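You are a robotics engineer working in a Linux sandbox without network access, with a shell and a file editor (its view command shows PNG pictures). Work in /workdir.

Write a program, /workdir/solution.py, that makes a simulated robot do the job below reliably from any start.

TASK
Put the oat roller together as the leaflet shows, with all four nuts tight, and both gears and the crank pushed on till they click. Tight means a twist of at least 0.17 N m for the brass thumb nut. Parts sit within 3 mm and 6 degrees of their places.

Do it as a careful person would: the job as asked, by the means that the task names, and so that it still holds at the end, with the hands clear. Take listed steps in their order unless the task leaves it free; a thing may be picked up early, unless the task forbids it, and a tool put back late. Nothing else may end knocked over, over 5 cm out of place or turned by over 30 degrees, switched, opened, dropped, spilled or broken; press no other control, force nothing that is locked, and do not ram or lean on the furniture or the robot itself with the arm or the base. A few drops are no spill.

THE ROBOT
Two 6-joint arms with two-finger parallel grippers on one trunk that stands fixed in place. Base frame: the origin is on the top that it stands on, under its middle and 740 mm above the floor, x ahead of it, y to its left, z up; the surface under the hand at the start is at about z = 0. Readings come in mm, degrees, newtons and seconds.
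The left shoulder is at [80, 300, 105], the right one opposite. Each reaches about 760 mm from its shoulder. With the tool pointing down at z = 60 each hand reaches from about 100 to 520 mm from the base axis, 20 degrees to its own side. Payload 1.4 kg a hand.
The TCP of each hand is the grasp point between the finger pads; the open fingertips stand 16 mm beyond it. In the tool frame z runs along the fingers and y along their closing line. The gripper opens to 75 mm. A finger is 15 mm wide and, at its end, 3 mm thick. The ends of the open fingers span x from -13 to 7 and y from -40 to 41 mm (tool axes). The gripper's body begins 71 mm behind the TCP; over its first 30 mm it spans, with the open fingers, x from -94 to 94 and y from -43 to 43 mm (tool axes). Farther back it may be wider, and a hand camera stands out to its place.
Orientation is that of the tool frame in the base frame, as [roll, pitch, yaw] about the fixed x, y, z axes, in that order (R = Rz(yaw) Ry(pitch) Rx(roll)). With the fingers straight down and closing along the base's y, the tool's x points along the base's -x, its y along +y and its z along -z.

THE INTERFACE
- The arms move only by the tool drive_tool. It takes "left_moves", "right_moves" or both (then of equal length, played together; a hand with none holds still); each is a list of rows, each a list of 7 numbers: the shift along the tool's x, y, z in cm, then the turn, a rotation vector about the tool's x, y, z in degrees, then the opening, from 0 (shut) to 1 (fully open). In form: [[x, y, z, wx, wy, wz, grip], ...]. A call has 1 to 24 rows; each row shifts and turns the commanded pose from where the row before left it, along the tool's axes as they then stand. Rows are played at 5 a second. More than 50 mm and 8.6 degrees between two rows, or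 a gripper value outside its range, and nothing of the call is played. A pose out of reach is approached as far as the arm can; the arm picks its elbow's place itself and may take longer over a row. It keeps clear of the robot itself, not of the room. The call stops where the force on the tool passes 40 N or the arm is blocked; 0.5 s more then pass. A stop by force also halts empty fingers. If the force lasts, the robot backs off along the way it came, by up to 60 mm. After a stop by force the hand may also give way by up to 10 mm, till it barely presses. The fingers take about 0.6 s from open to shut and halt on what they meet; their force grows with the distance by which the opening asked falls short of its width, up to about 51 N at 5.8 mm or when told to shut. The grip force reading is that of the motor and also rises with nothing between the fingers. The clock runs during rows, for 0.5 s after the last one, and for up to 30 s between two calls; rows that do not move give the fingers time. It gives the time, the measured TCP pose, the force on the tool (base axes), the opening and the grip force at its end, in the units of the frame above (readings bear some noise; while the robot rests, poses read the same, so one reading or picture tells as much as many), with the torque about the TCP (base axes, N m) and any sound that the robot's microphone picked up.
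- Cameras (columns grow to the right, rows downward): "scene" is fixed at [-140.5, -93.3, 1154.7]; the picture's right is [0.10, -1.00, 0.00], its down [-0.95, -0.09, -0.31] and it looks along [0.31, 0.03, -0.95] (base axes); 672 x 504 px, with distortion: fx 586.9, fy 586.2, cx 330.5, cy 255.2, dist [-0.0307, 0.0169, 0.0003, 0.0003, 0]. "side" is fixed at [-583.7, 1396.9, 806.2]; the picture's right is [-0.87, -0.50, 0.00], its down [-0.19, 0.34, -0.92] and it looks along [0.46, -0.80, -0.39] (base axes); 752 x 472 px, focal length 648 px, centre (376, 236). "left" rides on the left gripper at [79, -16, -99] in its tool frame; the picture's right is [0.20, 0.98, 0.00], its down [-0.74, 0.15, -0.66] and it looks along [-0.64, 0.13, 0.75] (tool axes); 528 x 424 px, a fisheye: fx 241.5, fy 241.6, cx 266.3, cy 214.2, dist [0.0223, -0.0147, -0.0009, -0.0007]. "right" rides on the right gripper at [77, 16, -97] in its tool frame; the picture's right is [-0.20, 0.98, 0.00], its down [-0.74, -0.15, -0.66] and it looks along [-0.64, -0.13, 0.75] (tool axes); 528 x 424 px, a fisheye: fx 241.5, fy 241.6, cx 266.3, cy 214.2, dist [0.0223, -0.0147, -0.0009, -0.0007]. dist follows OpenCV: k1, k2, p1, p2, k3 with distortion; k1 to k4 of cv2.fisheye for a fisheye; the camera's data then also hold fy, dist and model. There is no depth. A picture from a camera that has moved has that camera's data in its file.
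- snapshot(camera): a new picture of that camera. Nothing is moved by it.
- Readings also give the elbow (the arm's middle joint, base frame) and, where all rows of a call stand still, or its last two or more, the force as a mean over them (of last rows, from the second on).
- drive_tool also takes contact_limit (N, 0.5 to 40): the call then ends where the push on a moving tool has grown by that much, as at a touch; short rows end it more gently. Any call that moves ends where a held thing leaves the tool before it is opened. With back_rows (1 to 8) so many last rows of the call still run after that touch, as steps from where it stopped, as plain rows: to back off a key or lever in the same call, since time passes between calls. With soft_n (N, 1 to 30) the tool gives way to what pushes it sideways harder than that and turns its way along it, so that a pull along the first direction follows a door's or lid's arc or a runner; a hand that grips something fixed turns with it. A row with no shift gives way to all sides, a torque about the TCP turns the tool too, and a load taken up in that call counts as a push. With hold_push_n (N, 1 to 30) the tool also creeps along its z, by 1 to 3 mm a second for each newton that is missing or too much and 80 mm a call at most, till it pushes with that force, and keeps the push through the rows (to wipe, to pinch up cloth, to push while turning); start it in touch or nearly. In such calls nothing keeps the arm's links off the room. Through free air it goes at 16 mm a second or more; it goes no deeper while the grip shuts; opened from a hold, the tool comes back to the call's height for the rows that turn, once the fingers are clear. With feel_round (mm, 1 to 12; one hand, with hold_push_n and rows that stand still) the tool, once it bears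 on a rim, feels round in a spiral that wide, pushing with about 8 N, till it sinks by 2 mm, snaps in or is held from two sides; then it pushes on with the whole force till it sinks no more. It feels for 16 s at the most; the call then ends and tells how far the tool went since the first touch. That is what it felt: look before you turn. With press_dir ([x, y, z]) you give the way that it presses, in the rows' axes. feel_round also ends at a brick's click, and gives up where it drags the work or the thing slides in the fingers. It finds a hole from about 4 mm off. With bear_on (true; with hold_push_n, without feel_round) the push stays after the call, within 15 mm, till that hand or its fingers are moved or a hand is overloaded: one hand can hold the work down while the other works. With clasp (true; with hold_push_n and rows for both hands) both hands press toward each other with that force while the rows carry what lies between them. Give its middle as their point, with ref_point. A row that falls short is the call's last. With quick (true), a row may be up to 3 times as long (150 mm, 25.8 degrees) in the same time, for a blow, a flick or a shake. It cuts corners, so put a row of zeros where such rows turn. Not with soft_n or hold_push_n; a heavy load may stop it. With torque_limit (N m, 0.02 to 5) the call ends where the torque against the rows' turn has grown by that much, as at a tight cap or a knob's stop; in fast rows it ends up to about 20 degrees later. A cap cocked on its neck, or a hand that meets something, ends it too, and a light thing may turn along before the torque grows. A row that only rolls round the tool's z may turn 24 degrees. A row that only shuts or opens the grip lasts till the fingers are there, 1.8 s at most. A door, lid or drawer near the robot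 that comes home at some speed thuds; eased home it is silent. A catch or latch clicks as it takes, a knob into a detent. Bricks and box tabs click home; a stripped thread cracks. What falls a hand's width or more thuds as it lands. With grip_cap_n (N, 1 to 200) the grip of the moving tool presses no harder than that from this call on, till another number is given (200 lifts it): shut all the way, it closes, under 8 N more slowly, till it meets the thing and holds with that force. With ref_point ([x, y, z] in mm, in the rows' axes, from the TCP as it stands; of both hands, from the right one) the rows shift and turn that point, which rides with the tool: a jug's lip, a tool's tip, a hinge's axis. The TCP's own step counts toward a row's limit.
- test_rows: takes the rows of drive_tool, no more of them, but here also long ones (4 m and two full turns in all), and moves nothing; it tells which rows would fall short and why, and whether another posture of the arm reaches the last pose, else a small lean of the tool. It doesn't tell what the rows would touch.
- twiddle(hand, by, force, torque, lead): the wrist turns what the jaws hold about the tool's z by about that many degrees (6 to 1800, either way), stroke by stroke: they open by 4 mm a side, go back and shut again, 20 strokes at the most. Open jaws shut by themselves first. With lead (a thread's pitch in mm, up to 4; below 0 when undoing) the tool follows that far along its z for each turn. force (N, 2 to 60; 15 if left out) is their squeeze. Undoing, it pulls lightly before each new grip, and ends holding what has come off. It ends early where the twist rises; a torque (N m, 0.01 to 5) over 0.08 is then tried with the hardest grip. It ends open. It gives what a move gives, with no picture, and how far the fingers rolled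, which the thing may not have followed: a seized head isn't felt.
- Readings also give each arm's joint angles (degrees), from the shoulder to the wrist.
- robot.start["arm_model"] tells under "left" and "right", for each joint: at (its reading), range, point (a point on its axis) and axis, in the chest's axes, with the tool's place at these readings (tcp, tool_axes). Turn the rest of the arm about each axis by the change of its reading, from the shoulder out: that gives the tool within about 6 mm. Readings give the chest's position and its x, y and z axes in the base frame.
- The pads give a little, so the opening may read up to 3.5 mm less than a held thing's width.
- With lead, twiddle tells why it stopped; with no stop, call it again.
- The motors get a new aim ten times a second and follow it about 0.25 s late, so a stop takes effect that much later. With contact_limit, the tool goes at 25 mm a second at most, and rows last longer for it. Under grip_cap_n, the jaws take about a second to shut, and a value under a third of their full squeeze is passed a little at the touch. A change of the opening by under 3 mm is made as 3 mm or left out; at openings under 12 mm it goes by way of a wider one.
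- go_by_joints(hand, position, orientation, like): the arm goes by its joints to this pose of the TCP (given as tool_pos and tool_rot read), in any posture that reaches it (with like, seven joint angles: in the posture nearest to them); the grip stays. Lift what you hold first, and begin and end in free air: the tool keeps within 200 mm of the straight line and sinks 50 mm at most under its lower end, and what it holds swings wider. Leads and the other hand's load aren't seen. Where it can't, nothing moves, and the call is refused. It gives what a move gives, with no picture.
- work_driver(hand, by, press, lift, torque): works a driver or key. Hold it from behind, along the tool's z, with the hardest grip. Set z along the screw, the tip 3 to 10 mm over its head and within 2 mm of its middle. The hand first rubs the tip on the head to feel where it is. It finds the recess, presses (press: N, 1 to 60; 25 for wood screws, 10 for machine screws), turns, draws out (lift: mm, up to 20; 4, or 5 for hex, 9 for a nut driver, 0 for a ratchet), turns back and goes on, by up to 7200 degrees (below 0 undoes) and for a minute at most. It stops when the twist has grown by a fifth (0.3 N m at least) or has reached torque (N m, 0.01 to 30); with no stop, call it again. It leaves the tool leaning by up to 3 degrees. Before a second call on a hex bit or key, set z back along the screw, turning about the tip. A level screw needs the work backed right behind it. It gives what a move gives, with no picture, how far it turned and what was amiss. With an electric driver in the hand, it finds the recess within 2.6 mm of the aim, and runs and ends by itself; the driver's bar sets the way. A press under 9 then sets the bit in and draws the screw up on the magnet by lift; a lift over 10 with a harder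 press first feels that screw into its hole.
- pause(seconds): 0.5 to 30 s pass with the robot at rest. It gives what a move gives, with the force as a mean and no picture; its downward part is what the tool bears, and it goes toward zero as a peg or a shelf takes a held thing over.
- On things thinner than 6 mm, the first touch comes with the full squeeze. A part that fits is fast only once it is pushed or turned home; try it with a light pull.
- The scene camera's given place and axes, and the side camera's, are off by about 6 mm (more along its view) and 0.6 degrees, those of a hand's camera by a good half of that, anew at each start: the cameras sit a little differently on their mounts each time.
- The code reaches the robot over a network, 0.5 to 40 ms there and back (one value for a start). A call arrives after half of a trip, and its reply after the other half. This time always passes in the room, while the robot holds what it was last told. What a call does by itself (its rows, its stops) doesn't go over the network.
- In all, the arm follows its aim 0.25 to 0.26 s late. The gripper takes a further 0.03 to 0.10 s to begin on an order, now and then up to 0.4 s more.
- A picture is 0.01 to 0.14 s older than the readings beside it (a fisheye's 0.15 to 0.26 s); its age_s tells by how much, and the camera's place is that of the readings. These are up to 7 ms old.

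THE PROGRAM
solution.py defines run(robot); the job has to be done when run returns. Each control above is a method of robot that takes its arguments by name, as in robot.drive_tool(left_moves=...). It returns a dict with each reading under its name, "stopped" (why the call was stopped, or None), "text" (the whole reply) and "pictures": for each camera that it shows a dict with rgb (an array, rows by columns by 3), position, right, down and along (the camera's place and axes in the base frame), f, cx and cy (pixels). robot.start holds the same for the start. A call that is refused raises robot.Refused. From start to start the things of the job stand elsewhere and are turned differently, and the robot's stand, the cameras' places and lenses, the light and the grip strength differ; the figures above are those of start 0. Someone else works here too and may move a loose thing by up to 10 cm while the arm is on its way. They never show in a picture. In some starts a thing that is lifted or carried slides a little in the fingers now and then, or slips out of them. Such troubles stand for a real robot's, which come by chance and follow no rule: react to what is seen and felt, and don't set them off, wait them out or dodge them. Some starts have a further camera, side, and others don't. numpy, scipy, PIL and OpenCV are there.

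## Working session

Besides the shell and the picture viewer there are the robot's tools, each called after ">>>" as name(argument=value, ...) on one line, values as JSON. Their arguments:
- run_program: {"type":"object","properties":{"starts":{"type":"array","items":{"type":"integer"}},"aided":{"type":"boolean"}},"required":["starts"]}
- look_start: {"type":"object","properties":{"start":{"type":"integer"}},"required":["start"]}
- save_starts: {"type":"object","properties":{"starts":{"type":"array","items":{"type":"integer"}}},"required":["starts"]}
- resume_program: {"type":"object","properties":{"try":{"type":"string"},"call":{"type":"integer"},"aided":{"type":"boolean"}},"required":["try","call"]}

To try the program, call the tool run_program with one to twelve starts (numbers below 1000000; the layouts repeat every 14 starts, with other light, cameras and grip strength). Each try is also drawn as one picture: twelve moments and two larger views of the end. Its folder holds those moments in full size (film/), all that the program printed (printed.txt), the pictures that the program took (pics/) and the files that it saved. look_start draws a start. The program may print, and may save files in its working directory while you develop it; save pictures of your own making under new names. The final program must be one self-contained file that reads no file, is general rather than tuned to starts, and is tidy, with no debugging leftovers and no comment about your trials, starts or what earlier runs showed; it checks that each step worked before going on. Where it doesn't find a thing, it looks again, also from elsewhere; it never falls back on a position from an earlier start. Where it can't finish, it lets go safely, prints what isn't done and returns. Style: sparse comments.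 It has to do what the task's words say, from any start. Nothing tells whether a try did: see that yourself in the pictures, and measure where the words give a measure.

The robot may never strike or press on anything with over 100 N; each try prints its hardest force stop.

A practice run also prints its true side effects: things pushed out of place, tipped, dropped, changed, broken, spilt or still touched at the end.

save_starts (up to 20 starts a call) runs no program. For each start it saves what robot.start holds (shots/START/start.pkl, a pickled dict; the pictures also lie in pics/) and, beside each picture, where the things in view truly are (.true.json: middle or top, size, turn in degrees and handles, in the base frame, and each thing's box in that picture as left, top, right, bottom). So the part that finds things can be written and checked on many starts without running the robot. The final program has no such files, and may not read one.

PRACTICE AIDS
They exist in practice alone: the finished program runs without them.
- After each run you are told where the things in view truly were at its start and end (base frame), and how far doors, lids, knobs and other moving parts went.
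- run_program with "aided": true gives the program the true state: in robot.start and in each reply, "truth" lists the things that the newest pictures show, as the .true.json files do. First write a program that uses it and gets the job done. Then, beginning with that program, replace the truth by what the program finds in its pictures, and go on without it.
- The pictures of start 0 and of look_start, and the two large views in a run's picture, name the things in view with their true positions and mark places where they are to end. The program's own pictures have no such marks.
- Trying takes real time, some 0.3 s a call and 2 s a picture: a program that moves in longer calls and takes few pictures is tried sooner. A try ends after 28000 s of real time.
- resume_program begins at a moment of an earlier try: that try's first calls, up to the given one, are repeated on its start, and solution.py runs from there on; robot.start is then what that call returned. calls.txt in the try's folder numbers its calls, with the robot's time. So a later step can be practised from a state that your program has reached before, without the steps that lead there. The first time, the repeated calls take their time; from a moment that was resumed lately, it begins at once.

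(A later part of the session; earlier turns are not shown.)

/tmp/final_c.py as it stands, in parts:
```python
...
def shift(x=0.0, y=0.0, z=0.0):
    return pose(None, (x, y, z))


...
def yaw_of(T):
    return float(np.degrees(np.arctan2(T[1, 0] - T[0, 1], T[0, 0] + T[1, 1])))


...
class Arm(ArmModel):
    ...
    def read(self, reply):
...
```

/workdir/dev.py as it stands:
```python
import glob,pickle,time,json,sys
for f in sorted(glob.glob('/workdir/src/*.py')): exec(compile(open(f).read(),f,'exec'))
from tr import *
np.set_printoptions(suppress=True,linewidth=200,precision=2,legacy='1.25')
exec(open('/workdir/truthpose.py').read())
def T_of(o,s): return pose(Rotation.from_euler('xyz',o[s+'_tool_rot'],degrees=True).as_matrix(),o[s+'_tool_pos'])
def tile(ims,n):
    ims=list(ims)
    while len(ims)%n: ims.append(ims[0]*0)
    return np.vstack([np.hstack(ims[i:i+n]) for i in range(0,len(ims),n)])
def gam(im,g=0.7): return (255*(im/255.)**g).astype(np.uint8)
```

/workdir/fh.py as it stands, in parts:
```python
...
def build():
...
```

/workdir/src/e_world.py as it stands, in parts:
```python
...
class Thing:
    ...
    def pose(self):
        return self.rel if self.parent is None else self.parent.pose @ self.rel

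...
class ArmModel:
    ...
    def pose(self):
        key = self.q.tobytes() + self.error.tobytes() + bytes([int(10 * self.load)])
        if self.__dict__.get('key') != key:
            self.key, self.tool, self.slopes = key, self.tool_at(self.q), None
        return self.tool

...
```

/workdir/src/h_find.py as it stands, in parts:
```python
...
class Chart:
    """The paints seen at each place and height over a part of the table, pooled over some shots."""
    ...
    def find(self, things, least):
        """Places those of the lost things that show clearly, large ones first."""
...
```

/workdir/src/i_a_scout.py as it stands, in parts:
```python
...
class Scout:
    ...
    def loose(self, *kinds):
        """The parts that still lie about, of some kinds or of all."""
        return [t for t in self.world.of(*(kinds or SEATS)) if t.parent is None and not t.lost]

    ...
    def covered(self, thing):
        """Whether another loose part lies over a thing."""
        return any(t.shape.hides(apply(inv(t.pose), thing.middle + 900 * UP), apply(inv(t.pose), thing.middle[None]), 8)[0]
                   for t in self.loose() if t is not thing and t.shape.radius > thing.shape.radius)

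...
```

```bash
cd /workdir; cat src/i_a_scout.py; sed -n 150,330p src/j_move.py; cat fh4.py fh2.py
```

```text
# ---------------------------------------------------------------- keeping track of things

MOST_SEARCHES = 4
LOOKOUTS = (((-15, 75, 82, 60, 110), (5, 60, -50)), ((15, 45, 82, 60, 110), (35, -20)), ((-15, 75, 82, 120, -110), (110, 50, -10)))


def flat_axes(thing):
    return pose(thing.pose[:3, :3].T, thing.shape.middle)


class Scout:
    def __init__(self, robot):
        self.robot, self.world = robot, World()
        self.arms = [Arm(robot, self.world, side) for side in ('left', 'right')]
        self.scene = FixedEye(self.world, robot.start['pictures']['scene'])
        self.base, self.table, self.reserved = self.world.of('base')[0], None, []
        self.tried, self.poised, self.vain_searches = None, [], 0

    def loose(self, *kinds):
        """The parts that still lie about, of some kinds or of all."""
        return [t for t in self.world.of(*(kinds or SEATS)) if t.parent is None and not t.lost]

    def park(self, arm, avoid=None):
        """Puts an arm up out of the way, and clear of the spheres `avoid`."""
        parked, room = np.abs(arm.target[1:] - PARKED).max() < 2, Room(arm)

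        def space(yaw):
            C, r = arm_balls(arm, np.r_[yaw, PARKED])
            if room.ball_gaps(np.r_[yaw, PARKED][None]).min() < 15:
                return -np.inf
            return 0 if avoid is None else min((cdist(C, avoid[0]) - r[:, None] - avoid[1])[5:].min(), 70)

        yaw = max([arm.target[0]] * int(parked) + [-15, -40, 10, -65, 35, -90], key=space)
        if not parked or yaw != arm.target[0]:
            arm.travel(np.r_[yaw, PARKED])

    def go(self, arm, q, grip=None):
        for other in self.arms:
            if other is not arm:
                self.park(other, arm_balls(arm, q))
        arm.travel(q, grip)

    def shoot(self, eye):
        if eye is self.scene:
            shot = Shot(self.world, eye, self.robot.snapshot(camera='scene')['pictures']['scene'])
            self.world.observe(eye, shot.view)
            scene_log(self, shot)  #D
        else:
            shot = Shot(self.world, eye, eye.picture())
            eye.look(shot.view)
        return shot

    def find(self, things, shots, area, least=0.66):
        for thing in things:
            thing.lost = True
        Chart(self.world, [shot for shot in shots if shot.eye.settled], area).find(things, least)
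        log('find', *['%s %s' % (t.kind, '--' if t.lost else '%s %d %.2f' % (np.round(t.pose[:2, 3]), yaw_of(t.pose), t.sure)) for t in things])  #D
        if area is EVERYWHERE and len(shots) > 3: dump_shots(self, shots)  #D
        return not any(thing.lost for thing in things)

    def survey(self):
        shots = [] if self.scene.settled else [Shot(self.world, self.scene, self.robot.start['pictures']['scene'])]
        for arm in self.arms:
            arm.follow([np.r_[arm.q[0], PARKED[:4], arm.q[5]], np.r_[-45, PARKED]], 42)
        shots.append(self.shoot(self.scene))
        self.scene.settled = True
        self.find(self.world.things, shots, EVERYWHERE, 0.88)
        for thing in self.world.known:
            self.world.tie(thing, self.scene)
        self.search(self.world.things, shots)
        corners = [apply(t.pose, t.shape.hull) for t in self.world.things] + [FOOT_PLATES, [(-48, 0, 0)]]
        self.table = ConvexHull(np.vstack(corners)[:, :2]).equations
        for thing in self.world.of(*TWO_WAYS):
            if thing.sure < (0.4 if thing is self.base else 0.2):
                self.refind(thing, shots)

    def search(self, things, shots):
        """Looks over the whole table, from more and more places, until these things are found."""
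        for posture, yaws in LOOKOUTS:
            for arm, yaw in product(self.arms, yaws):
                q = np.r_[yaw, posture]
                if Room(arm, alone=True).ball_gaps(q[None]).min() > 15:
                    self.go(arm, q, 75)
                    shots.append(self.shoot(arm))
            if self.find(things, shots, EVERYWHERE):
                self.vain_searches = 0
                return
        self.vain_searches += 1
        raise Trouble('not found: ' + ', '.join(thing.kind for thing in things if thing.lost))

    def vantage(self, spot, distance, shun=()):
        """Brings a hand's camera to where it sees a spot well, from another side than the places `shun`; returns the arm."""
        views = (rz(np.arange(0, 360, 30.0))[:, None] @ ry(np.arange(12, 70, 14.0)) @ rx(180)).reshape(-1, 4, 4)
        views = (views[:, None] @ rz(np.arange(0, 360, 45.0))).reshape(-1, 4, 4)
        cost = 4 * (1 + views[:, 2, 2]) + sum(np.clip(12 * (views[:, :3, 2] @ unit(spot - eye) - 0.75), 0, 3) for eye in shun)
        found = []
        for arm in self.arms:
            G = shift(*spot) @ views @ shift(z=-distance) @ rx(-15) @ inv(arm.mount)
            Q = arm.joints_for(G, False)[0]
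            margins = np.stack([G, G @ shift(z=20), moved(G, -15 * UP)], 1)
            total, i = Room(arm, alone=True).best(margins, cost + np.abs(Q - arm.q).sum(1) / 300 + 9 * (G[:, 2, 3] < 105), 75, 200)
            if i is not None:
                found.append((total, arm, Q[i]))
        if not found and distance < 320:
            return self.vantage(spot, distance + 40, shun)
        if not found:
            raise Trouble('a place cannot be looked at')
        _, arm, q = min(found, key=lambda f: f[0])
        self.go(arm, q, 75)
        return arm

    def in_cradle(self, roller):
        """Whether a lost roller has fallen back into the cradle; if so, it is placed there."""
        def warmth(P):
            rgb = lookup(arm.view.soft, arm.view.lens.project(apply(inv(arm.camera), P))) + 6
            return np.median(np.log(rgb[:, 0] / rgb[:, 2]))

        cradle, along = self.world.of('cradle')[0], np.outer(np.arange(-20, 21, 4), X)
        arm = self.vantage(cradle.middle, 200)
        arm.look()
        wood = warmth(apply(cradle.pose, [(x, y, 29) for x in (-39, 39) for y in range(-16, 17, 4)]))
        seats = [cradle.pose @ shift(0, *at) for at in CRADLE_SEATS]
        log('warmth', wood, [warmth(apply(T, along)) for T in seats])  #D
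        seats = [T for T in seats if warmth(apply(T, along)) < wood - 0.2 and all(gap(T, t.pose)[0] > 15 for t in self.loose(*ROLLERS))]
        if seats:
            guesses = [T @ shift(x) @ rz(turn) for T in seats for turn in (0, 180) for x in (0, -6, 6)]
            self.world.try_starts(arm, arm.view, roller, guesses, spread((0.01, 0.3, 1.5), (3, 2, 0.3)))
            roller.lost = (roller.match or 0) < 0.42
            roller.dropped &= roller.lost
        return not roller.lost

    def refind(self, thing, shots=()):
        """Looks for a thing round its last place, and then everywhere, until it is plain how it lies."""
        spot, shots, eyes, missed = thing.middle, list(shots), [], 0
        things = [thing, *self.world.of(*ROLLERS)] if thing.kind == 'cradle' else [thing]
        if not shots:
            shots.append(self.shoot(self.scene))
            self.find(things, shots, (spot[:2] - 330, spot[:2] + 330), 0.8)
        if thing.kind in ROLLERS and thing.lost and self.in_cradle(thing):
            return
        for _ in range(6):
            if thing.lost and missed >= 2:
                thing.dropped, eyes, missed = thing.kind in TUMBLES, [], 0
                self.search(things, shots)
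            spot = spot if thing.lost else thing.middle
            arm = self.vantage(spot, 300 if thing.lost else 230 if thing.shape.radius > 25 else 170, eyes)
            thing.lost = True
            eyes.append(arm.camera[:3, 3])
            shots.append(self.shoot(arm))
            if not self.find(things, shots, (spot[:2] - 240, spot[:2] + 240)):
                missed += 1
            elif len(eyes) > thing.dropped and thing.sure > (0.3 if thing is self.base else 0.15) or len(eyes) > 2 + (thing is self.base):
                thing.dropped = False
                return
        if thing.lost:
            raise Trouble('not found: ' + thing.kind)

    def covered(self, thing):
        """Whether another loose part lies over a thing."""
        return any(t.shape.hides(apply(inv(t.pose), thing.middle + 900 * UP), apply(inv(t.pose), thing.middle[None]), 8)[0]
                   for t in self.loose() if t is not thing and t.shape.radius > thing.shape.radius)

    def review(self):
        """Finds anew what is lost, or no longer shows where it was."""
        view, gone = self.shoot(self.scene).view, [t for t in self.world.things if t.lost]
        for thing in self.loose() + [self.base]:
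            if thing.match is not None:
                gone += [thing] * (thing.match < min(0.3, thing.shown - 0.2))
                thing.shown = thing.match
        for thing in gone:
            log('GONE', thing.kind, thing.lost, thing.match, np.round(thing.middle))  #D
            if any(t.parent is thing for t in self.world.things):
                self.world.widen(self.scene, view, thing, [spread((0, 0, k / 3), (k, k, 0)) for k in (6, 15, 40)], flat_axes(thing))
            elif thing.lost or not self.covered(thing):
                self.refind(thing)

    def sight(self, arm, thing):
        arm.look()
        self.world.widen(arm, arm.view, thing, [spread((0, 0, thing.turn_shows * k / 1.5), (k, k, 0)) for k in (4, 11)], flat_axes(thing))
        if (thing.match or 0) < 0.38:
            thing.lost = not any(t.parent is thing for t in self.world.things)
            raise Trouble('the %s is not where it was' % thing.kind)
        thing, held = arm.held, inv(arm.hold.tool)
        axes = pose(arm.hold.tool[:3, :3], arm.hold.centre - (0, 0, 3))
        arm.follow([Room(arm).raised(arm.target, 70, 0)], 5)
        guesses = held @ axes @ ry(np.arange(-130, 131, 10.0)) @ inv(axes)
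        lowest = apply(arm.pose @ guesses, thing.shape.centre)[:, 2].argmin()
        guesses = guesses[max(min(lowest - 1, 13), 0):max(lowest + 1, 13) + 1]
        self.world.try_starts(arm, View(arm.picture()), thing, guesses, spread((1.5, 5, 1.5), (2.5, 0.3, 2.5)), axes)
        arm.hold.match = thing.match or 0
        log('swung', np.round(twist_of(inv(arm.hold.tool) @ inv(thing.rel)) * [57.3, 57.3, 57.3, 1, 1, 1], 1), np.round(-thing.pose[2, :3], 2))  #D

    def right(self, thing):
        """Turns a toppled thing one side nearer to upright, or else lays it where that can be done; False if neither can."""
        kind, plan, wanted = thing.kind, None, []
        better = [guise for guise in guises(kind) + fallen_guises(kind) if uprightness(kind, guise.rest) > uprightness(kind, thing.pose) + 0.3]
        rests = [T for guise in sorted(better, key=lambda g: -uprightness(kind, g.rest)) for T in leanings(guise)]
        at_hand = [g for g in grips_of(kind, True) if over_table(kind, thing.pose, g)]
        for rest in rests:
            grips = [g for g in at_hand if over_table(kind, rest, g)]
            givers, wanted = self.pick_ways(thing, (), grips) if grips else [], wanted + [g for g in grips if g not in wanted]
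            plan = self.best_stop(thing, givers, rest=rest) if givers else None
            if plan:
                break
        log('RIGHT', kind, np.round(thing.middle), np.round(-thing.pose[2, :3], 2), len(at_hand), len(wanted), plan and np.round(-plan[1][2, :3], 2))  #D
        takers = [SimpleNamespace(arm=arm, grip=grip, cost=k / 20) for arm in self.arms for k, grip in enumerate(wanted[:24])]
        plan = plan or self.best_stop(thing, self.lay_hold(thing), takers)
        if not plan:
            return False
        (way, stop), arm = plan, plan[0].arm
        self.pick(thing, way)
        if kind == 'frame':
            self.let_swing(arm)
        if gap(inv(arm.hold.tool), thing.rel)[1] > 4:
            plans = (self.best_stop(thing, [held_way(arm, thing.rel)], rest=rest) for rest in rests)
            stop = next(filter(None, plans), plan)[1]
        thing.dropped = True
        self.set_down(arm, stop)
        return True

    def make_way(self, plan, busy):
        """Puts aside the loose thing that is most in the way of a plan; False if the plan fails even without them all."""
        others = [t for t in self.loose() if t not in busy]
        ways = plan(others) if others and len(busy) < 4 else []
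        if not ways:
            return False
        zone = ways[0].zone

        def distance(thing):
            balls = placed(thing.pose, thing.shape.balls)
            return (cdist(balls[:, :3], zone[:, :3]) - balls[:, 3:] - zone[:, 3]).min()

        blocker = min(others, key=distance)
        log('MAKE WAY', blocker.kind, distance(blocker), [t.kind for t in busy])  #D
        self.put_aside(blocker, zone[zone[:, 2] - zone[:, 3] < 2 * blocker.middle[2] + 10][:, [0, 1, 3]], busy)
        return True

    def lay_hold(self, thing, busy=(), grips=None):
        """Ways to pick a thing up, once others are out of the way and it has been drawn within reach."""
        busy, failed = (*busy, thing), 0
        for _ in range(12):
            ways = self.pick_ways(thing, (), grips)
            if ways:
                return ways
            if not self.make_way(lambda skip: self.pick_ways(thing, skip, grips), busy):
                ways = self.draw_ways(thing)
                if ways:
                    failed += not self.draw(thing, ways[failed // 2 % len(ways)], min(5 + 2.5 * failed, 10))
                elif not self.make_way(lambda skip: self.draw_ways(thing, skip), busy):
                    break
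        raise Trouble('the %s cannot be reached' % thing.kind)

    def draw_ways(self, thing, skip=()):
        """Ways to draw a thing with a fingertip: nearer if it is far off, or else away from what hems it in."""
        if not thing.on_table:
            return []
        arm = min(self.arms, key=lambda a: reach_of(a, thing.middle))
        if reach_of(arm, thing.middle) > 560:
            lengths = np.clip(reach_of(arm, thing.middle) - 615, 35, 70), 30
            ways = self.strokes(arm, thing, skip, (0, 15, -15, 30, -30, 45, -45), lengths, (-12, 0, 12), range(34, 76, 3))
            if ways:
                return ways
        return by_cost(way for arm in self.arms if reach_of(arm, thing.middle) < 640
                       for way in self.strokes(arm, thing, skip, range(-180, 180, 30), (50, 30), range(0, 360, 30), range(0, 61, 15), True))

    def strokes(self, arm, thing, skip, angles, lengths, azimuths, leans, freeing=False):
        """For each spot of a thing, the best stroke that draws it along at one of some angles to the way toward the arm."""
        room, balls = Room(arm, (thing, *skip), alone=True), placed(thing.pose, thing.shape.balls)
        space, radial = floor_map(room.points), unit((thing.middle - arm.chain.foot) * [1, 1, 0])
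        skin, found = apply(thing.pose, thing.shape.skin[0][::3]), {}
        for angle, length in product(angles, lengths):
            outward = apply(rz(angle), radial)
            steps = np.outer(np.linspace(0, -length, 5), outward)
            gaps = space(skin + steps[:, None]).min(1)
            if gaps[1:].min() < min(gaps[0], 8) or freeing and (gaps[2] < gaps[0] + 3 or gaps[-1] < gaps[0] + 12):
                continue
            for k, spot in enumerate(finger_spots(thing, outward)):
                own = k / 2 + (lengths[0] - length) / 25 + 10 / min(gaps[-1] + 3, 30) + (40 / gaps[-1] if freeing else (angle / 30) ** 2)
                if k in found and found[k].cost < own + 1:
                    continue
                G = touches(spot, UP, radial, azimuths, leans, 13)
                G = G[apply(G, hand_shape(13, arm.chain.sign).hull)[..., 2].min(-1) > 3]
                paths = np.stack([moved(G, 2.5 * UP), moved(G, 16 * UP), moved(G, 2.5 * UP + steps[-1])], 1)
                for way in Choices(room, [Grip(np.eye(4), spot, 0, own)], paths[None], (0,)).some(1) if len(G) else []:
                    way.step, way.swept = steps[-1], np.vstack([balls + [*step, 0] for step in steps])
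                    found[k] = min(way, found.get(k, way), key=lambda w: w.cost)
        return by_cost(found.values())

    def draw(self, thing, way, force):
        """Draws a thing along the table with a fingertip; True if it followed."""
        arm, G = way.arm, moved(way.path[0], -2.5 * UP)
        point, start, offset = apply(inv(G), way.grip.centre), thing.middle, moved(G, -thing.middle)
        log('DRAW', thing.kind, np.round(thing.middle), round(reach_of(arm, thing.middle)), np.round(G[:3, :3].T, 2).tolist(), way.grip.centre - start, way.step, round(way.cost, 1), force)  #D
        self.go(arm, arm.joints_for(moved(G, 28 * UP + 40 * unit(way.step)))[0], 13)
        self.world.loosen(thing, spread((0, 0, thing.turn_shows), (1, 1, 0)), flat_axes(thing))
        self.sight(arm, thing)
        arm.line(moved(offset, thing.middle + 16 * UP + 12 * unit(way.step)))
        self.sight(arm, thing)
        G, start, push = moved(offset, thing.middle), thing.middle, (point, -force * UP)
        arm.line(moved(G, 5 * UP), 5)
        log('over', apply(arm.pose, point) - apply(G, point), arm.force, arm.q, arm.stopped)  #D
        arm.line(G, 3, trust=0, push=push)
        log('pressed', apply(arm.pose, point) - apply(G, point), arm.force, arm.stopped)  #D
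        arm.line(moved(G, way.step), 8, trust=0, push=push)
        log('drawn', apply(arm.pose, point) - apply(G, point), arm.force, arm.stopped)  #D
        arm.line(moved(G, way.step + 25 * UP), 8, trust=0)
        view, T = View(arm.picture()), thing.pose
        for share in (0.9, 0.5, 0):
            self.world.put_on_table(thing, moved(T, share * way.step), 8, 10)
            arm.look(view)
            if (thing.match or 0) > 0.45:
                log('after', thing.middle - start, thing.match)  #D
                return np.linalg.norm(thing.middle - start) > 12
        self.refind(thing)
        return np.linalg.norm(thing.middle - start) > 12
exec(open('fh.py').read().split("if __name__")[0])
W,H,later,arms=build()
Chart.tried=lambda s,k,c,e,m,T:np.linalg.norm(apply(T,H.shape.middle)-(397,-362,35))<25 and print('   ',np.round(apply(T,H.shape.middle)),np.round(-T[2,:3],2),round(yaw_of(T)),round(c,2),round(e,2),round(m,2))
_p=Chart.propped
def pr(s,g,T,l):
    r=_p(s,g,T,l); print('     propped',round(l,2),round(r[0],2),round(r[1],2),np.round(apply(r[2],H.shape.middle))); return r
Chart.propped=pr
H.lost=True; ch=Chart(W,later,EVERYWHERE); ch.find([H],0.66); print(H.lost)
g=fallen_guises('hopper')[1]; T=shift(397,-362)@rz(37-yaw_of(g.rest))@g.rest; print([ch.contact(g,T,m) for m in(0.5,5,10,20)],g.shape.radius,W.of('white gear')[0].shape.radius)
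exec(open('fh.py').read().split("if __name__")[0])
W,H,later,arms=build()
for S in (later[:2],later[2:],later):
    H.lost=True; ch=Chart(W,S,(np.array((160,-600)),np.array((640,-120)))); print(len(S))
    for guise in guises('hopper')+fallen_guises('hopper'):
        for colour,T in ch.candidates(guise,5,[]):
            e,T=ch.edge_fit(guise,T); m=ch.match(guise.shape,T) if e>0.12 else 0
            if m>0.15:
                t0=time.time(); e2,T2=ch.propped_fit(guise,T); print('  ',np.round(apply(T2,H.shape.middle)),np.round(-T2[2,:3],2),round(yaw_of(T2)),'low %.1f'%apply(T2,H.shape.hull)[:,2].min(),'col %.2f e %.2f m %.2f -> e %.2f m %.2f'%(colour,e,m,e2,ch.match(guise.shape,T2)),'%.1fs'%(time.time()-t0))
```

```bash
cd /workdir; cat src/k_haul.py; sed -n 250,345p src/l_job.py; nproc
```

```text
# ---------------------------------------------------------------- bringing the base to where it can be worked on

SWING = 170.0
XS, YS, YAWS = np.arange(-40, 810, 10.0), np.arange(-760, 770, 10.0), np.arange(0, 360, 6.0)
RELAY_COST = 1.5
AWKWARD = [(kind, seat) for kind in ('frame', 'box', *CLICKING) for seat in SEATS[kind]]


def spin(v, angle):
    c, s = np.cos(angle), np.sin(angle)
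    return np.stack([c * v[..., 0] - s * v[..., 1], s * v[..., 0] + c * v[..., 1]], -1)


def trail(stud, step, pieces=4):
    """How the base (x, y, yaw in radians, from where it stood) swings behind a stud that is drawn along a step."""
    states, yaw = [], np.zeros(stud.shape[:-1])
    for k in range(pieces):
        lever = unit(spin(stud, yaw))
        yaw = yaw + (lever[..., 0] * step[..., 1] - lever[..., 1] * step[..., 0]) / pieces / SWING
        states.append(np.concatenate([stud + step * (k + 1) / pieces - spin(stud, yaw), yaw[..., None]], -1))
    return np.stack(states, -2)


STROKES = np.array([(stud, length * spin(unit(stud), np.radians(angle))) for stud in STUDS
                    for angle in range(-100, 101, 25) for length in (45, 80, 120)])
TRAILS = trail(STROKES[:, 0], STROKES[:, 1])


def flat_pose(state):
    return moved(rz(np.degrees(state[..., 2])), state * [1, 1, 0])


def flat_state(T):
    return np.r_[T[:2, 3], np.radians(yaw_of(T))]


def onward(state, move):
    return np.concatenate([state[..., :2] + spin(move, state[..., 2]), state[..., 2:] + move[..., 2:]], -1)


def cell(state):
    return (np.round(np.degrees(state[..., 2]) / 6).astype(int) % len(YAWS),
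            *(np.clip(np.round((state[..., k] - ticks[0]) / 10).astype(int), 0, len(ticks) - 1) for k, ticks in enumerate((XS, YS))))


def contacts(outlines, margin):
    """For each yaw and place of the base, one bit for each outline that it comes near."""
    ring = margin * spin(np.array([1.0, 0]), np.arange(8) * np.pi / 4)
    plate = (np.array(list(product((-85, 85), (-72, 72))))[:, None] + ring).reshape(-1, 2)
    bits = np.zeros((len(YAWS), len(XS), len(YS)), np.int32)
    for k, outline in enumerate(outlines):
        outline = outline[ConvexHull(outline[:, :2]).vertices, :2] - (XS[0], YS[0])
        for layer, yaw in zip(bits, np.radians(YAWS)):
            P = np.round(1.6 * (outline[:, None] + spin(plate, yaw)).reshape(-1, 2)[:, ::-1]).astype(np.int32)
            layer |= cv2.fillConvexPoly(np.zeros_like(layer), cv2.convexHull(P), 1 << k, shift=4)
    return bits


def earlier(kind):
    return list(SEATS)[:list(SEATS).index(kind)]


def kit_of(kinds, T=np.eye(4)):
    return [(shape_of('base'), T)] + [(shape_of(kind), T @ seat.goal) for kind in kinds for seat in SEATS[kind]]


class Hauler(Mover):
    def seat_table(self, arm, kind, place):
        """The cost of seating a part, by the base's distance from an arm and its turn."""
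        kit = np.vstack([apply(T, shape.skin[0]) for shape, T in kit_of(earlier(kind))])
        kit = kit[np.linalg.norm(kit - apply(place.goal, shape_of(kind).middle), axis=1) < 140]
        bases = np.array([shift(*arm.chain.foot[:2]) @ shift(r) for r in range(180, 661, 20)])[:, None] @ rz(np.arange(0, 360, 10.0))
        table, there = np.full(bases.shape[:2], 9.0), SimpleNamespace(push=place.push, out=bases[..., :3, :3] @ place.out, turns=place.turns)
        for grip, goal in product(grips_for(self.world.of(kind)[0]), place.goals(kind)[::2]):
            G, hand = goal @ grip.tool, hand_shape(round(grip.opening(2)), arm.chain.sign)
            path = place.paths(G)
            if G[2, 2] < -0.15 and all(hand_room(hand, T, kit) > 2 for T in path):
                cost = grip.cost + 0.6 * G[2, 1] ** 2 + strain(arm, bases[..., None, :, :] @ path[[0, 3, 4]]).max(-1)
                np.minimum(table, cost + place_costs(arm, there, goal, bases @ G), out=table)
        return table + 0.3 * beyond(table, 0, 3) ** 2 + 0.3 * maximum_filter(table, 3, mode=('nearest', 'wrap'))

    def awkwardness(self):
        """For each yaw and place of the base, what it would cost to put the kit together there."""
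        yaw, P, parts = np.radians(YAWS)[:, None, None], np.dstack(np.meshgrid(XS, YS, indexing='ij')), np.inf
        for arm in self.arms:
            d, r = P - arm.chain.foot[:2], reach_of(arm, P)
            turned = np.degrees(yaw - np.arctan2(d[..., 1], d[..., 0])) % 360
            at = np.clip(np.round((r - 180) / 20).astype(int), 0, 24), np.round(turned / 10).astype(int) % 36
            tables = [self.seat_table(arm, *seat) for seat in AWKWARD]
            parts = np.minimum(parts, np.float32([table[at] + beyond(r, 320, 470) / 30 for table in tables]))
        cost = np.tensordot([0.3 if kind == 'frame' else 0.6 for kind, _ in AWKWARD], parts, 1)
        cost += (beyond(np.min([reach_of(arm, P) for arm in self.arms], 0), 0, 440) / 25) ** 2
        cost += (beyond(np.linalg.norm(P, axis=-1), 255, np.inf) / 25) ** 2
        tall = floor_map(apply(self.world.of('leaflet')[0].pose, shape_of('leaflet').skin[0]), [(*a.chain.foot[:2], 52) for a in self.arms])
        for ahead, room in ((0, 175), (150, 110), (220, 110)):
            cost += np.minimum((beyond(tall(P + spin(np.array([ahead, 0]), yaw)), room, np.inf) / 20) ** 2, 9)
        for thing in self.loose():
            cost += 0.6 * np.all([(reach_of(arm, thing.middle) > 640) | (reach_of(arm, P) > 520) for arm in self.arms], 0)
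            arm = min(self.arms, key=lambda a: reach_of(a, thing.middle))
            if reach_of(arm, thing.middle) > 560 or thing.kind in ROLLERS:
                lane = floor_map(np.linspace(arm.chain.foot, thing.middle, 200))
                cost += np.minimum((beyond(lane(P), 150, np.inf) / 40) ** 2, 3) * (reach_of(arm, thing.middle) > 480)
        for corner, side in product(product((-85, 85), (-72, 72)), self.table):
            cost[P @ side[:2] + spin(np.array(corner), yaw) @ side[:2] + side[2] > 25] = np.inf
        return cost

    def hindrance(self, state):
        """How much harder than is usual the awkward parts would be to fit, with the base at a state."""
        T, skip, total = flat_pose(state), [self.base] + self.loose(), 0
        for kind, seat in [('black roller', *SEATS['black roller']), *AWKWARD]:
            rooms, grips = [Room(arm, skip, kit_of(earlier(kind), T), True, -1.0) for arm in self.arms], grips_for(self.world.of(kind)[0])
            costs = sorted(way.cost for room in rooms for way in place_choices(room, kind, seat.on(T), grips).some(4))
            total += beyond(np.mean((costs + [9, 7])[:2]), 0, 4.5 if kind in CLICKING else 3)
            log('HINDRANCE', kind, state * [1, 1, 57.3], np.round(costs[:3], 1))  #D
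        return total

    def settled_route(self, awkward, stuck, barred):
        """A route for the base whose end has been tried out in detail; what is learnt goes into `awkward`."""
        for _ in range(12):
            route = self.base_route(awkward, stuck, barred)
            end = route[1][-1]
            if self.tried_ends[cell(end)]:
                break
            extra, turn = self.hindrance(end), (YAWS - np.degrees(end[2]) + 180) % 360 - 180
            apart = np.sqrt((turn[:, None, None] / 14) ** 2 + ((XS[:, None] - end[0]) / 45) ** 2 + ((YS - end[1]) / 45) ** 2)
            awkward += extra * np.exp(-apart ** 2)
            self.tried_ends |= apart < 0.3
            if extra < 0.6:
                break
        return route

    def base_route(self, awkward, stuck, barred):
        """The cheapest strokes for the base, the states that it passes, and the things that must make way."""
        free = [t for t in self.loose() if t.kind not in ROLLERS and t not in stuck and min(reach_of(a, t.middle) for a in self.arms) < 640]
        fixed = [t.outline for t in self.world.known if t not in free and t is not self.base]
        fixed += [*np.split(FOOT_PLATES, 2), np.array(list(product((-100, 45), (-45, 45))))]
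        blocked = (contacts(fixed, 8) > 0) | (awkward == np.inf)
        touched, crowded = (contacts([t.outline for t in free], margin) for margin in (6, 26))
        finish = awkward + 1.5 * (contacts(fixed, 26) > 0)
        hope = np.where(blocked, np.inf, finish).astype(np.float32)
        for _, (axis, step) in product(range(36), enumerate((0.13, 0.07, 0.07))):
            np.minimum(hope, np.minimum(np.roll(hope, 1, axis), np.roll(hope, -1, axis)) + np.float32(step), out=hope)
        start = flat_state(self.base.pose)
        states, cost, bits, strokes = start[None], np.zeros(1), np.zeros(1, np.int32), np.zeros((1, 0), int)
        best = np.inf, [], 0
        for depth in range(12):
            last = bits | crowded[cell(states)] * bool(depth)
            total = cost + RELAY_COST * np.bitwise_count(last) + np.minimum(finish[cell(states)], 1e4)
            if total.min() < best[0]:
                best = total.min(), strokes[total.argmin()], last[total.argmin()]
            passed = onward(states[:, None, None], TRAILS)
            ends = [states[:, None, :2] + spin(v, states[:, None, 2]) for v in (STROKES[:, 0], STROKES.sum(1))]
            effort = np.min([sum((beyond(reach_of(arm, end), 230, 520) / 70) ** 2 for end in ends) for arm in self.arms], 0)
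            allowed = (effort < 9) & ~blocked[cell(passed)].any(-1)
            if not depth:
                allowed[0, barred] = False
            i, k = np.nonzero(allowed)
            states, cost, strokes = passed[i, k, -1], cost[i] + 1 + effort[i, k], np.c_[strokes[i], k]
            bits = bits[i] | np.bitwise_or.reduce(touched[cell(passed[i, k])], -1)
            order = np.argsort(cost + RELAY_COST * np.bitwise_count(bits) + hope[cell(states)])
            order = order[np.sort(np.unique(np.ravel_multi_index([c[order] // 2 for c in cell(states)], hope.shape), return_index=True)[1])][:2500]
            states, cost, bits, strokes = states[order], cost[order], bits[order], strokes[order]
            if not len(order) or cost.min() + hope.min() > best[0]:
                break
        passed = [start]
        for k in best[1]:
            passed += list(onward(passed[-1], TRAILS[k]))
        log('ROUTE', round(best[0], 1), list(best[1]), 'from', start * [1, 1, 57.3], 'to', passed[-1] * [1, 1, 57.3], round(finish[cell(passed[-1])], 1), round(hope.min(), 1), [t.kind for k, t in enumerate(free) if best[2] >> k & 1])  #D
        return list(best[1]), passed, [t for k, t in enumerate(free) if best[2] >> k & 1]

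    def reserve(self, states):
        end = flat_pose(states[-1])
        self.reserved = [(*apply(flat_pose(state), (x, y, 0))[:2], 52) for state in states for x, y in product((-52, 0, 52), (-38, 38))]
        self.reserved += [(*apply(end, (x, 0, 0))[:2], r) for x, r in ((0, 135), (130, 55), (190, 55))]

    def haul_ways(self, stroke):
        base, (stud, step) = self.base, STROKES[stroke]
        grips = [g for g in grips_of('base') if np.allclose(g.centre[:2], stud)]
        force, ways = base.pose[:3, :3] @ np.r_[3.5 * unit(step), 10], []
        for arm in self.arms:
            ends = []
            for T in (base.pose, base.pose @ flat_pose(TRAILS[stroke, -1])):
                room, G = Room(arm, (base,), [(base.shape, T)], True), T @ np.array([g.tool for g in grips])[:, None]
                stretched = beyond(arm.joints_for(G, False)[0][..., 2], 72, np.inf) / 6
                ends.append(Choices(room, grips, pick_paths(G), (6, 4), wrench(arm, G, force) + stretched))
            ways += cheapest(*ends)
        return by_cost(ways)

    def haul(self, stroke, way):
        """Takes most of the base's weight at one stud and draws it along the table; True if it followed."""
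        base, arm, (stud, step) = self.base, way.arm, STROKES[stroke]
        self.grasp(base, way)
        arm.fingers(0)
        if not 1.5 < arm.opening < 8:
            raise Trouble('the grip on a stud failed')
        B, point, tool = base.pose, apply(inv(arm.hold.tool), arm.hold.centre), inv(base.pose) @ arm.pose
        start, push = apply(arm.pose, point), (point, B[:3, :3] @ np.r_[5 * unit(step), 19])
        way_points = moved(B @ flat_pose(TRAILS[stroke]) @ tool, 4 * UP)
        if arm.line(moved(B @ tool, 4 * UP), 3, trust=0, push=push):
            log('lift', arm.opening, apply(arm.pose, point) - start, arm.force, arm.torque, round(gap(arm.pose, B @ tool)[1], 1))  #D
            arm.follow(arm.joints_for(way_points)[0], 2 if reach_of(arm, start) > 540 else 7, trust=0, push=push)
        log('hauled', arm.opening, apply(arm.pose, point) - apply(way_points[-1], point), arm.force, arm.torque, round(gap(arm.pose, way_points[-1])[1], 1), arm.stopped)  #D
        T = B @ flat_pose(trail(stud, ((apply(arm.pose, point) - start) @ B[:3, :3])[:2])[-1])
        self.world.put(base, T, None, spread((0.05, 0.05, 2 + np.linalg.norm(step) / 20), (2, 2, 0.1)), shift(*stud))
        arm.line(T @ tool, 3, trust=0)
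        arm.fingers(arm.hold.opening(way.spare))
        arm.resync()
        arm.retreat(42)
        self.sight(arm, base)
        log('after', flat_state(T) * [1, 1, 57.3], flat_state(base.pose) * [1, 1, 57.3], base.match, 'planned', flat_state(B @ flat_pose(TRAILS[stroke, -1])) * [1, 1, 57.3], 'stud', stud, 'step', step)  #D
        return np.linalg.norm(apply(base.pose, arm.hold.centre) - start) > 14

    def bring_base(self):
        awkward, stuck, barred, hauls = self.awkwardness(), [], [], 0
        self.tried_ends = np.zeros(awkward.shape, bool)
        for _ in range(36):
            in_the_way = []
            try:
                self.review()
                strokes, states, in_the_way = self.settled_route(awkward, stuck, barred)
                if not strokes or hauls > 13:
                    break
                self.reserve(states)
                if in_the_way:
                    in_the_way.sort(key=lambda t: np.linalg.norm(t.middle - self.base.middle))
                    self.put_aside(in_the_way[0])
                    continue
                barred.append(strokes[0])
                for way in self.haul_ways(strokes[0])[:1]:
                    barred, hauls = [] if self.haul(strokes[0], way) else barred, hauls + 1
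            except Trouble as trouble:
                stuck += [t for t in in_the_way[:1] if not t.lost]
                if self.vain_searches >= MOST_SEARCHES:
                    raise
                self.recover(trouble)
        self.reserve([flat_state(self.base.pose)])

    def recover(self, trouble):
        """Frees the hands after a step went wrong."""
        log('TROUBLE', repr(trouble), traceback.format_exc() if not isinstance(trouble, Trouble) else '')  #D
        print('Trying again:', trouble)
        if self.tried:
            self.tried.cost, self.tried = self.tried.cost + 0.8, None
        for arm in self.arms:
            arm.resync()
            if arm.held:
                self.put_back(arm)
            elif arm.pose[2, 3] < 230:
                if arm.grip < arm.opening - 1:
                    arm.fingers(arm.opening + 10)
                arm.retreat(30)

    def put_back(self, arm):
        thing, place = arm.held, arm.place
        if place and place.left(thing.pose) < place.entry + 8 and gap(place.at(place.left(thing.pose)), thing.pose)[0] < 12:
            arm.line(place.at(place.entry + 16 - place.left(thing.pose), arm.pose), 4, trust=0)
        self.check_hold(arm, 2)
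        way = held_way(arm, inv(moved(thing.stood, overhang(arm, thing.stood) * UP) @ inv(thing.rel)) @ thing.stood)
        if place_choices(Room(arm, alone=True, slack=2.5), thing.kind, Place(thing.stood), [way.grip]).some(1):
            return self.set_down(arm, thing.stood)
        found = self.best_stop(thing, [way])
        if not found:
            raise Trouble('there is no room for the %s' % thing.kind)
        self.set_down(arm, found[1])
            count = min(len(aims), int((NUT_TRAVEL - nut.turned) / 20) + 1)
            if count < 3:
                break
            here = int(np.argmin([gap(arm.aim, A)[1] for A in aims]))
            back = [arm.aim] + aims[here::-1][1:] + aims[:1]
            done = arm.play(back + aims[:count], [34] * len(back) + [20] * count, quick=True)
            nut.turned += 20 * (count - 1 if done else np.argmin([gap(arm.aim, A)[1] for A in aims]))
            log('stroke', nut.turned, arm.stopped, round(self.twist(arm, nut), 2), arm.opening, arm.squeeze, arm.force)  #D
        arm.resync()

    def twist(self, arm, nut):
        return arm.torque[2] + np.cross(arm.pose[:3, 3] - nut.pose[:3, 3], arm.force)[2] / 1000

    def tighten(self, arm, nut, arc):
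        """Turns a nut on with the hardest grip until it resists well beyond the twist asked for."""
        Q = arm.joints_for(arc)[0]
        for _ in range(2500 // (10 * len(arc))):
            here = int(np.abs(Q - arm.q).sum(1).argmin())
            arm.fingers(34)
            arm.follow(Q[here::-1], trust=0, rest=1, quick=True)
            arm.fingers(0)
            if not 19 < arm.opening < 26:
                raise Trouble('the grip on a nut failed')
            arm.follow(Q[1:], trust=0, rest=0, torque_limit=0.22)
            log('tighten', arm.stopped, self.twist(arm, nut), arm.opening, arm.force, int(np.abs(Q - arm.q).sum(1).argmin()))  #D
            if arm.stopped or self.twist(arm, nut) > 0.18:
                T = arm.pose
                for extra in (4, 9, 14):
                    arm.line(shift(*nut.pose[:3, 3]) @ rz(-extra) @ shift(*-nut.pose[:3, 3]) @ T, trust=0, rest=0)
                    log('  more', extra, self.twist(arm, nut), arm.opening, arm.force)  #D
                    if self.twist(arm, nut) > 0.35:
                        return True
        return False

    def screw(self, nut, near):
        self.world.pin(nut, nut.seat.at(nut.seat.left(nut.rel)), nut.seat.play)
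        _, arc, arm = max(((*self.sweep(a, nut), a) for a in self.arms), key=lambda f: f[0] + 2 * (f[2] is near))
        if arc is None or len(arc) < 5:
            raise Trouble('a nut cannot be turned')
        log('ARC', arm.side, len(arc), arc[0][:3, 2])  #D
        start = int(np.argmin([gap(arm.pose, G)[1] for G in arc[::2]])) * 2
        self.go(arm, arm.joints_for(arc[start] @ shift(z=-30))[0], 34)
        arm.look()
        arc = moved(arc, apply(self.base.pose, nut.seat.goal[:3, 3]) + 12.5 * UP - apply(arc[0], (0, 0, 10)))
        arm.line(arc[start])
        arm.settle(arc[start], (0, 0, 10), within=0.6)
        self.run_down(arm, nut, arc)
        self.world.put(nut, nut.seat.at(0.5), self.base, spread((0.2, 0.2, 0.01), (0.2, 0.2, 2)))
        nut.clicked = self.tighten(arm, nut, arc)
        arm.resync()
        arm.fingers(34)
        arm.retreat()
        return arm

    def fit(self, kind):
        """Fits one more part of a kind."""
        thing, arm = next(((t, None) for t in self.world.of(kind) if t.seat and not t.done), None) or self.mount(kind)
        self.finish(thing, arm)
        thing.done, self.tried = True, None
        if kind != 'crank':
            self.world.pin(thing, inv(self.base.pose) @ self.anchor(kind) @ thing.seat.goal, thing.seat.play)
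        show_truth(self, kind)  #D

    def persist(self, step, *arguments, tries=6):
        for tries_left in range(tries)[::-1]:
            try:
                step(*arguments)
                log('STEP OK', step.__name__, [getattr(a, 'kind', a) for a in arguments], 'clock', Counter.last.get('clock'))  #D
                return
            except Exception as trouble:
                self.free_hands(trouble)
                if time.time() - T0 > TIME_CAP: raise  #D
                if not tries_left or self.vain_searches >= MOST_SEARCHES:
                    raise

    def free_hands(self, trouble):
        for _ in range(3):
            with suppress(Exception):
                return self.recover(trouble)
            log('RECOVERY FAILED')  #D
        for arm in self.arms:
            if arm.held:
                self.abandon(arm)

    def abandon(self, arm):
        """Takes the held thing back to where it was picked up, lowers it until it meets something, and lets go."""
        thing, T = arm.held, arm.hold.origin
        rise = max(-apply(T @ thing.rel, thing.shape.hull)[:, 2].min(), 0)
        ways = [arm.joints_for(moved(T, (rise + height) * UP)) for height in (20, 40, 10)]
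        for q, _ in sorted(ways, key=lambda way: way[1] < 0):
            with suppress(Trouble):
                self.go(arm, q)
                break
        for share in (1, 0.8, 0.6, 0.4):
            with suppress(Trouble):
                arm.line(moved(arm.pose, share * (T[2, 3] - arm.pose[2, 3]) * UP), 4, trust=0, contact_limit=5 + arm.load)
2
```

```bash
cd /workdir; export OMP_NUM_THREADS=1 OPENBLAS_NUM_THREADS=1; grep -n "dropped" src/*.py | cut -c1-170; head -20 runs/039_start175/printed.txt; cat > fh5.py <<'E'
exec(open('fh.py').read().split("if __name__")[0])
W,H,later,arms=build()
spot=np.array([397,-362.]); print(H.middle)
for half in (240,330):
  for off in ((0,0),(60,80)):
    for S in (later[:1],later[:2],later):
        t0=time.time(); H.lost=True; H.pose=shift(300,-200); ch=Chart(W,S,(spot+off-half,spot+off+half)); ch.find([H],0.66); print(half,off,len(S),'lost',H.lost,np.round(H.middle),np.round(-H.pose[2,:3],2),round(yaw_of(H.pose)),'%.0fs'%(time.time()-t0),flush=True)
J=Scout.__new__(Scout); J.world=W; print('covered',[t.kind for t in J.loose() if J.covered(t)])
E
timeout 400 python3 fh5.py
```

```text
src/e_world.py:16:        self.lost, self.dropped, self.match, self.shown, self.sure = True, False, None, 1.0, 1.0
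src/h_find.py:358:            count, fallen = len(wanted) + 4 + 4 * (kind == 'brass gear'), any(t.dropped for t in wanted)
src/h_marm.py:76:        thing.lost = thing.dropped = True
src/i_a_scout.py:131:            roller.dropped &= roller.lost
src/i_a_scout.py:145:                thing.dropped, eyes, missed = thing.kind in TUMBLES, [], 0
src/i_a_scout.py:154:            elif len(eyes) > thing.dropped and thing.sure > (0.3 if thing is self.base else 0.15) or len(eyes) > 2 + (thing is self.base):
src/i_a_scout.py:155:                thing.dropped = False
src/i_job.py:261:        if thing.dropped:
src/j_move.py:184:        thing.dropped = True
src/l_job.py:220:        rel, spot, thing.dropped = thing.rel, self.base.middle[:2], True
src/l_job.py:224:        thing.dropped = False
src/l_job.py:347:        thing.lost = thing.dropped = True
Trying again: the hopper slipped out of the fingers
Trying again: not found: hopper
Trying again: not found: hopper
Trying again: not found: hopper
Trying again: not found: hopper
Trying again: not found: hopper
Trying again: not found: hopper
Trying again: not found: hopper
Trying again: not found: hopper
Trying again: not found: hopper
Trying again: not found: hopper
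Trying again: not found: hopper
Trying again: not found: hopper
Trying again: not found: hopper
Trying again: not found: hopper
Trying again: not found: hopper
Trying again: not found: hopper
Trying again: not found: hopper
Trying again: not found: hopper
Trying again: not found: hopper
[ 420.86 -102.79   38.12]Traceback (most recent call last):
  File "/workdir/fh5.py", line 7, in <module>
    t0=time.time(); H.lost=True; H.pose=shift(300,-200); ch=Chart(W,S,(spot+off-half,spot+off+half)); ch.find([H],0.66); print(half,off,len(S),'lost',H.lost,np.round(H.middle),np.round(-H.pose[2,:3],2),round(yaw_of(H.pose)),'%.0fs'%(time.time()-t0),flush=True)
                                 ^^^^^^
AttributeError: property 'pose' of 'Thing' object has no setter
```

```bash
cd /workdir; cat runs/039_start179/printed.txt | head -30; cat mt.py; grep -n "def put_aside" -A42 src/j_move.py; grep -n "def pick_ways" -A25 src/i_job.py
```

```text
Trying again: the box slipped out of the fingers
Trying again: the box is not where it was
Trying again: the nut slipped out of the fingers
Trying again: no clear way for the left arm
Trying again: the nut cannot be reached
Trying again: the nut cannot be reached
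Trying again: the nut cannot be reached
Trying again: the nut cannot be reached
Trying again: the nut cannot be reached
Trying again: the nut cannot be reached
Trying again: the nut cannot be reached
Trying again: the nut cannot be reached
Trying again: the nut cannot be reached
Trying again: the nut cannot be reached
Stopped: the nut cannot be reached
Not done: a nut is not fitted; a nut is not fitted; a nut is not fitted; a nut is not fitted; a white gear is not fitted; a brass gear is not fitted; a crank is not fitted; a hopper is not fitted; a lid is not fitted
exec(open('mock.py').read().split("if __name__")[0])
def tucked(dx,dy,flip,B=shift(387,-107)@rz(-158)):
    job=mock_job(11); W=job.world; job.survey(); W.put_on_table(job.base,B,1,1); job.reserve([flat_state(B)])
    for kind in ('frame','box',*ROLLERS,'bar'):
        for t,s in zip(W.of(kind),SEATS[kind]): t.seat=copy(s); t.done=True; W.put(t,s.goal,job.base,spread(0.1,0.1))
    nut=min(W.of('nut'),key=lambda t:np.linalg.norm(t.middle-(399,-20,8))); W.put_on_table(nut,B@shift(dx,dy)@(shift(z=15)@rx(180) if flip else np.eye(4)),1,1)
    t0=time.time(); print('CASE',dx,dy,flip,np.round(nut.middle),'picks',len(job.pick_ways(nut)),flush=True)
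    try:
        ways=job.lay_hold(nut); print('  held ways',len(ways),np.round(apply(inv(B),nut.middle)),'%.0fs'%(time.time()-t0),flush=True)
        return job,nut
    except Trouble as e: print('  FAILED',e,'%.0fs'%(time.time()-t0),flush=True)
if __name__=='__main__':
    for c in eval(sys.argv[1]): tucked(*c)
144:    def put_aside(self, thing, zone=(), busy=()):
145-        if not self.relay(thing, self.lay_hold(thing, busy), (), zone):
146-            raise Trouble('there is no room for the %s' % thing.kind)
147-
148-    def let_swing(self, arm):
149-        """Lifts a heavy thing that is held by its edge until it hangs free, and sees how far it has swung."""
150-        thing, held = arm.held, inv(arm.hold.tool)
151-        axes = pose(arm.hold.tool[:3, :3], arm.hold.centre - (0, 0, 3))
152-        arm.follow([Room(arm).raised(arm.target, 70, 0)], 5)
153-        guesses = held @ axes @ ry(np.arange(-130, 131, 10.0)) @ inv(axes)
154-        lowest = apply(arm.pose @ guesses, thing.shape.centre)[:, 2].argmin()
155-        guesses = guesses[max(min(lowest - 1, 13), 0):max(lowest + 1, 13) + 1]
156-        self.world.try_starts(arm, View(arm.picture()), thing, guesses, spread((1.5, 5, 1.5), (2.5, 0.3, 2.5)), axes)
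157-        arm.hold.match = thing.match or 0
158-        log('swung', np.round(twist_of(inv(arm.hold.tool) @ inv(thing.rel)) * [57.3, 57.3, 57.3, 1, 1, 1], 1), np.round(-thing.pose[2, :3], 2))  #D
159-
160-    def right(self, thing):
161-        """Turns a toppled thing one side nearer to upright, or else lays it where that can be done; False if neither can."""
162-        kind, plan, wanted = thing.kind, None, []
163-        better = [guise for guise in guises(kind) + fallen_guises(kind) if uprightness(kind, guise.rest) > uprightness(kind, thing.pose) + 0.3]
164-        rests = [T for guise in sorted(better, key=lambda g: -uprightness(kind, g.rest)) for T in leanings(guise)]
165-        at_hand = [g for g in grips_of(kind, True) if over_table(kind, thing.pose, g)]
166-        for rest in rests:
167-            grips = [g for g in at_hand if over_table(kind, rest, g)]
168-            givers, wanted = self.pick_ways(thing, (), grips) if grips else [], wanted + [g for g in grips if g not in wanted]
169-            plan = self.best_stop(thing, givers, rest=rest) if givers else None
170-            if plan:
171-                break
172-        log('RIGHT', kind, np.round(thing.middle), np.round(-thing.pose[2, :3], 2), len(at_hand), len(wanted), plan and np.round(-plan[1][2, :3], 2))  #D
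173-        takers = [SimpleNamespace(arm=arm, grip=grip, cost=k / 20) for arm in self.arms for k, grip in enumerate(wanted[:24])]
174-        plan = plan or self.best_stop(thing, self.lay_hold(thing), takers)
175-        if not plan:
176-            return False
177-        (way, stop), arm = plan, plan[0].arm
178-        self.pick(thing, way)
179-        if kind == 'frame':
180-            self.let_swing(arm)
181-        if gap(inv(arm.hold.tool), thing.rel)[1] > 4:
182-            plans = (self.best_stop(thing, [held_way(arm, thing.rel)], rest=rest) for rest in rests)
183-            stop = next(filter(None, plans), plan)[1]
184-        thing.dropped = True
185-        self.set_down(arm, stop)
186-        return True
```

```bash
cd /workdir; export OMP_NUM_THREADS=1 OPENBLAS_NUM_THREADS=1; sed -i 's/H.pose=shift(300,-200);/W.put_on_table(H,shift(420,-103),2,2); H.lost=True;/' fh5.py; timeout 400 python3 fh5.py
```

```text
[ 420.86 -102.79   38.12]
240 (0, 0) 1 lost False [ 397. -360.   38.] [-0.01  0.85 -0.53] 36 1s
240 (0, 0) 2 lost False [ 397. -361.   38.] [-0.02  0.85 -0.53] 36 1s
240 (0, 0) 4 lost False [ 397. -361.   37.] [ 0.02  0.87 -0.49] 36 2s
240 (60, 80) 1 lost True [ 420. -103.   38.] [-0. -0. -1.] 0 1s
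240 (60, 80) 2 lost False [ 397. -361.   37.] [-0.    0.85 -0.52] 36 1s
240 (60, 80) 4 lost False [ 397. -361.   37.] [ 0.02  0.87 -0.49] 36 2s
330 (0, 0) 1 lost True [ 420. -103.   38.] [-0. -0. -1.] 0 1s
330 (0, 0) 2 lost True [ 420. -103.   38.] [-0. -0. -1.] 0 1s
330 (0, 0) 4 lost False [ 397. -361.   37.] [ 0.02  0.88 -0.47] 36 2s
330 (60, 80) 1 lost True [ 420. -103.   38.] [-0. -0. -1.] 0 1s
330 (60, 80) 2 lost True [ 420. -103.   38.] [-0. -0. -1.] 0 1s
330 (60, 80) 4 lost False [ 397. -362.   37.] [-0.01  0.86 -0.52] 36 2s
covered ['white gear']
```

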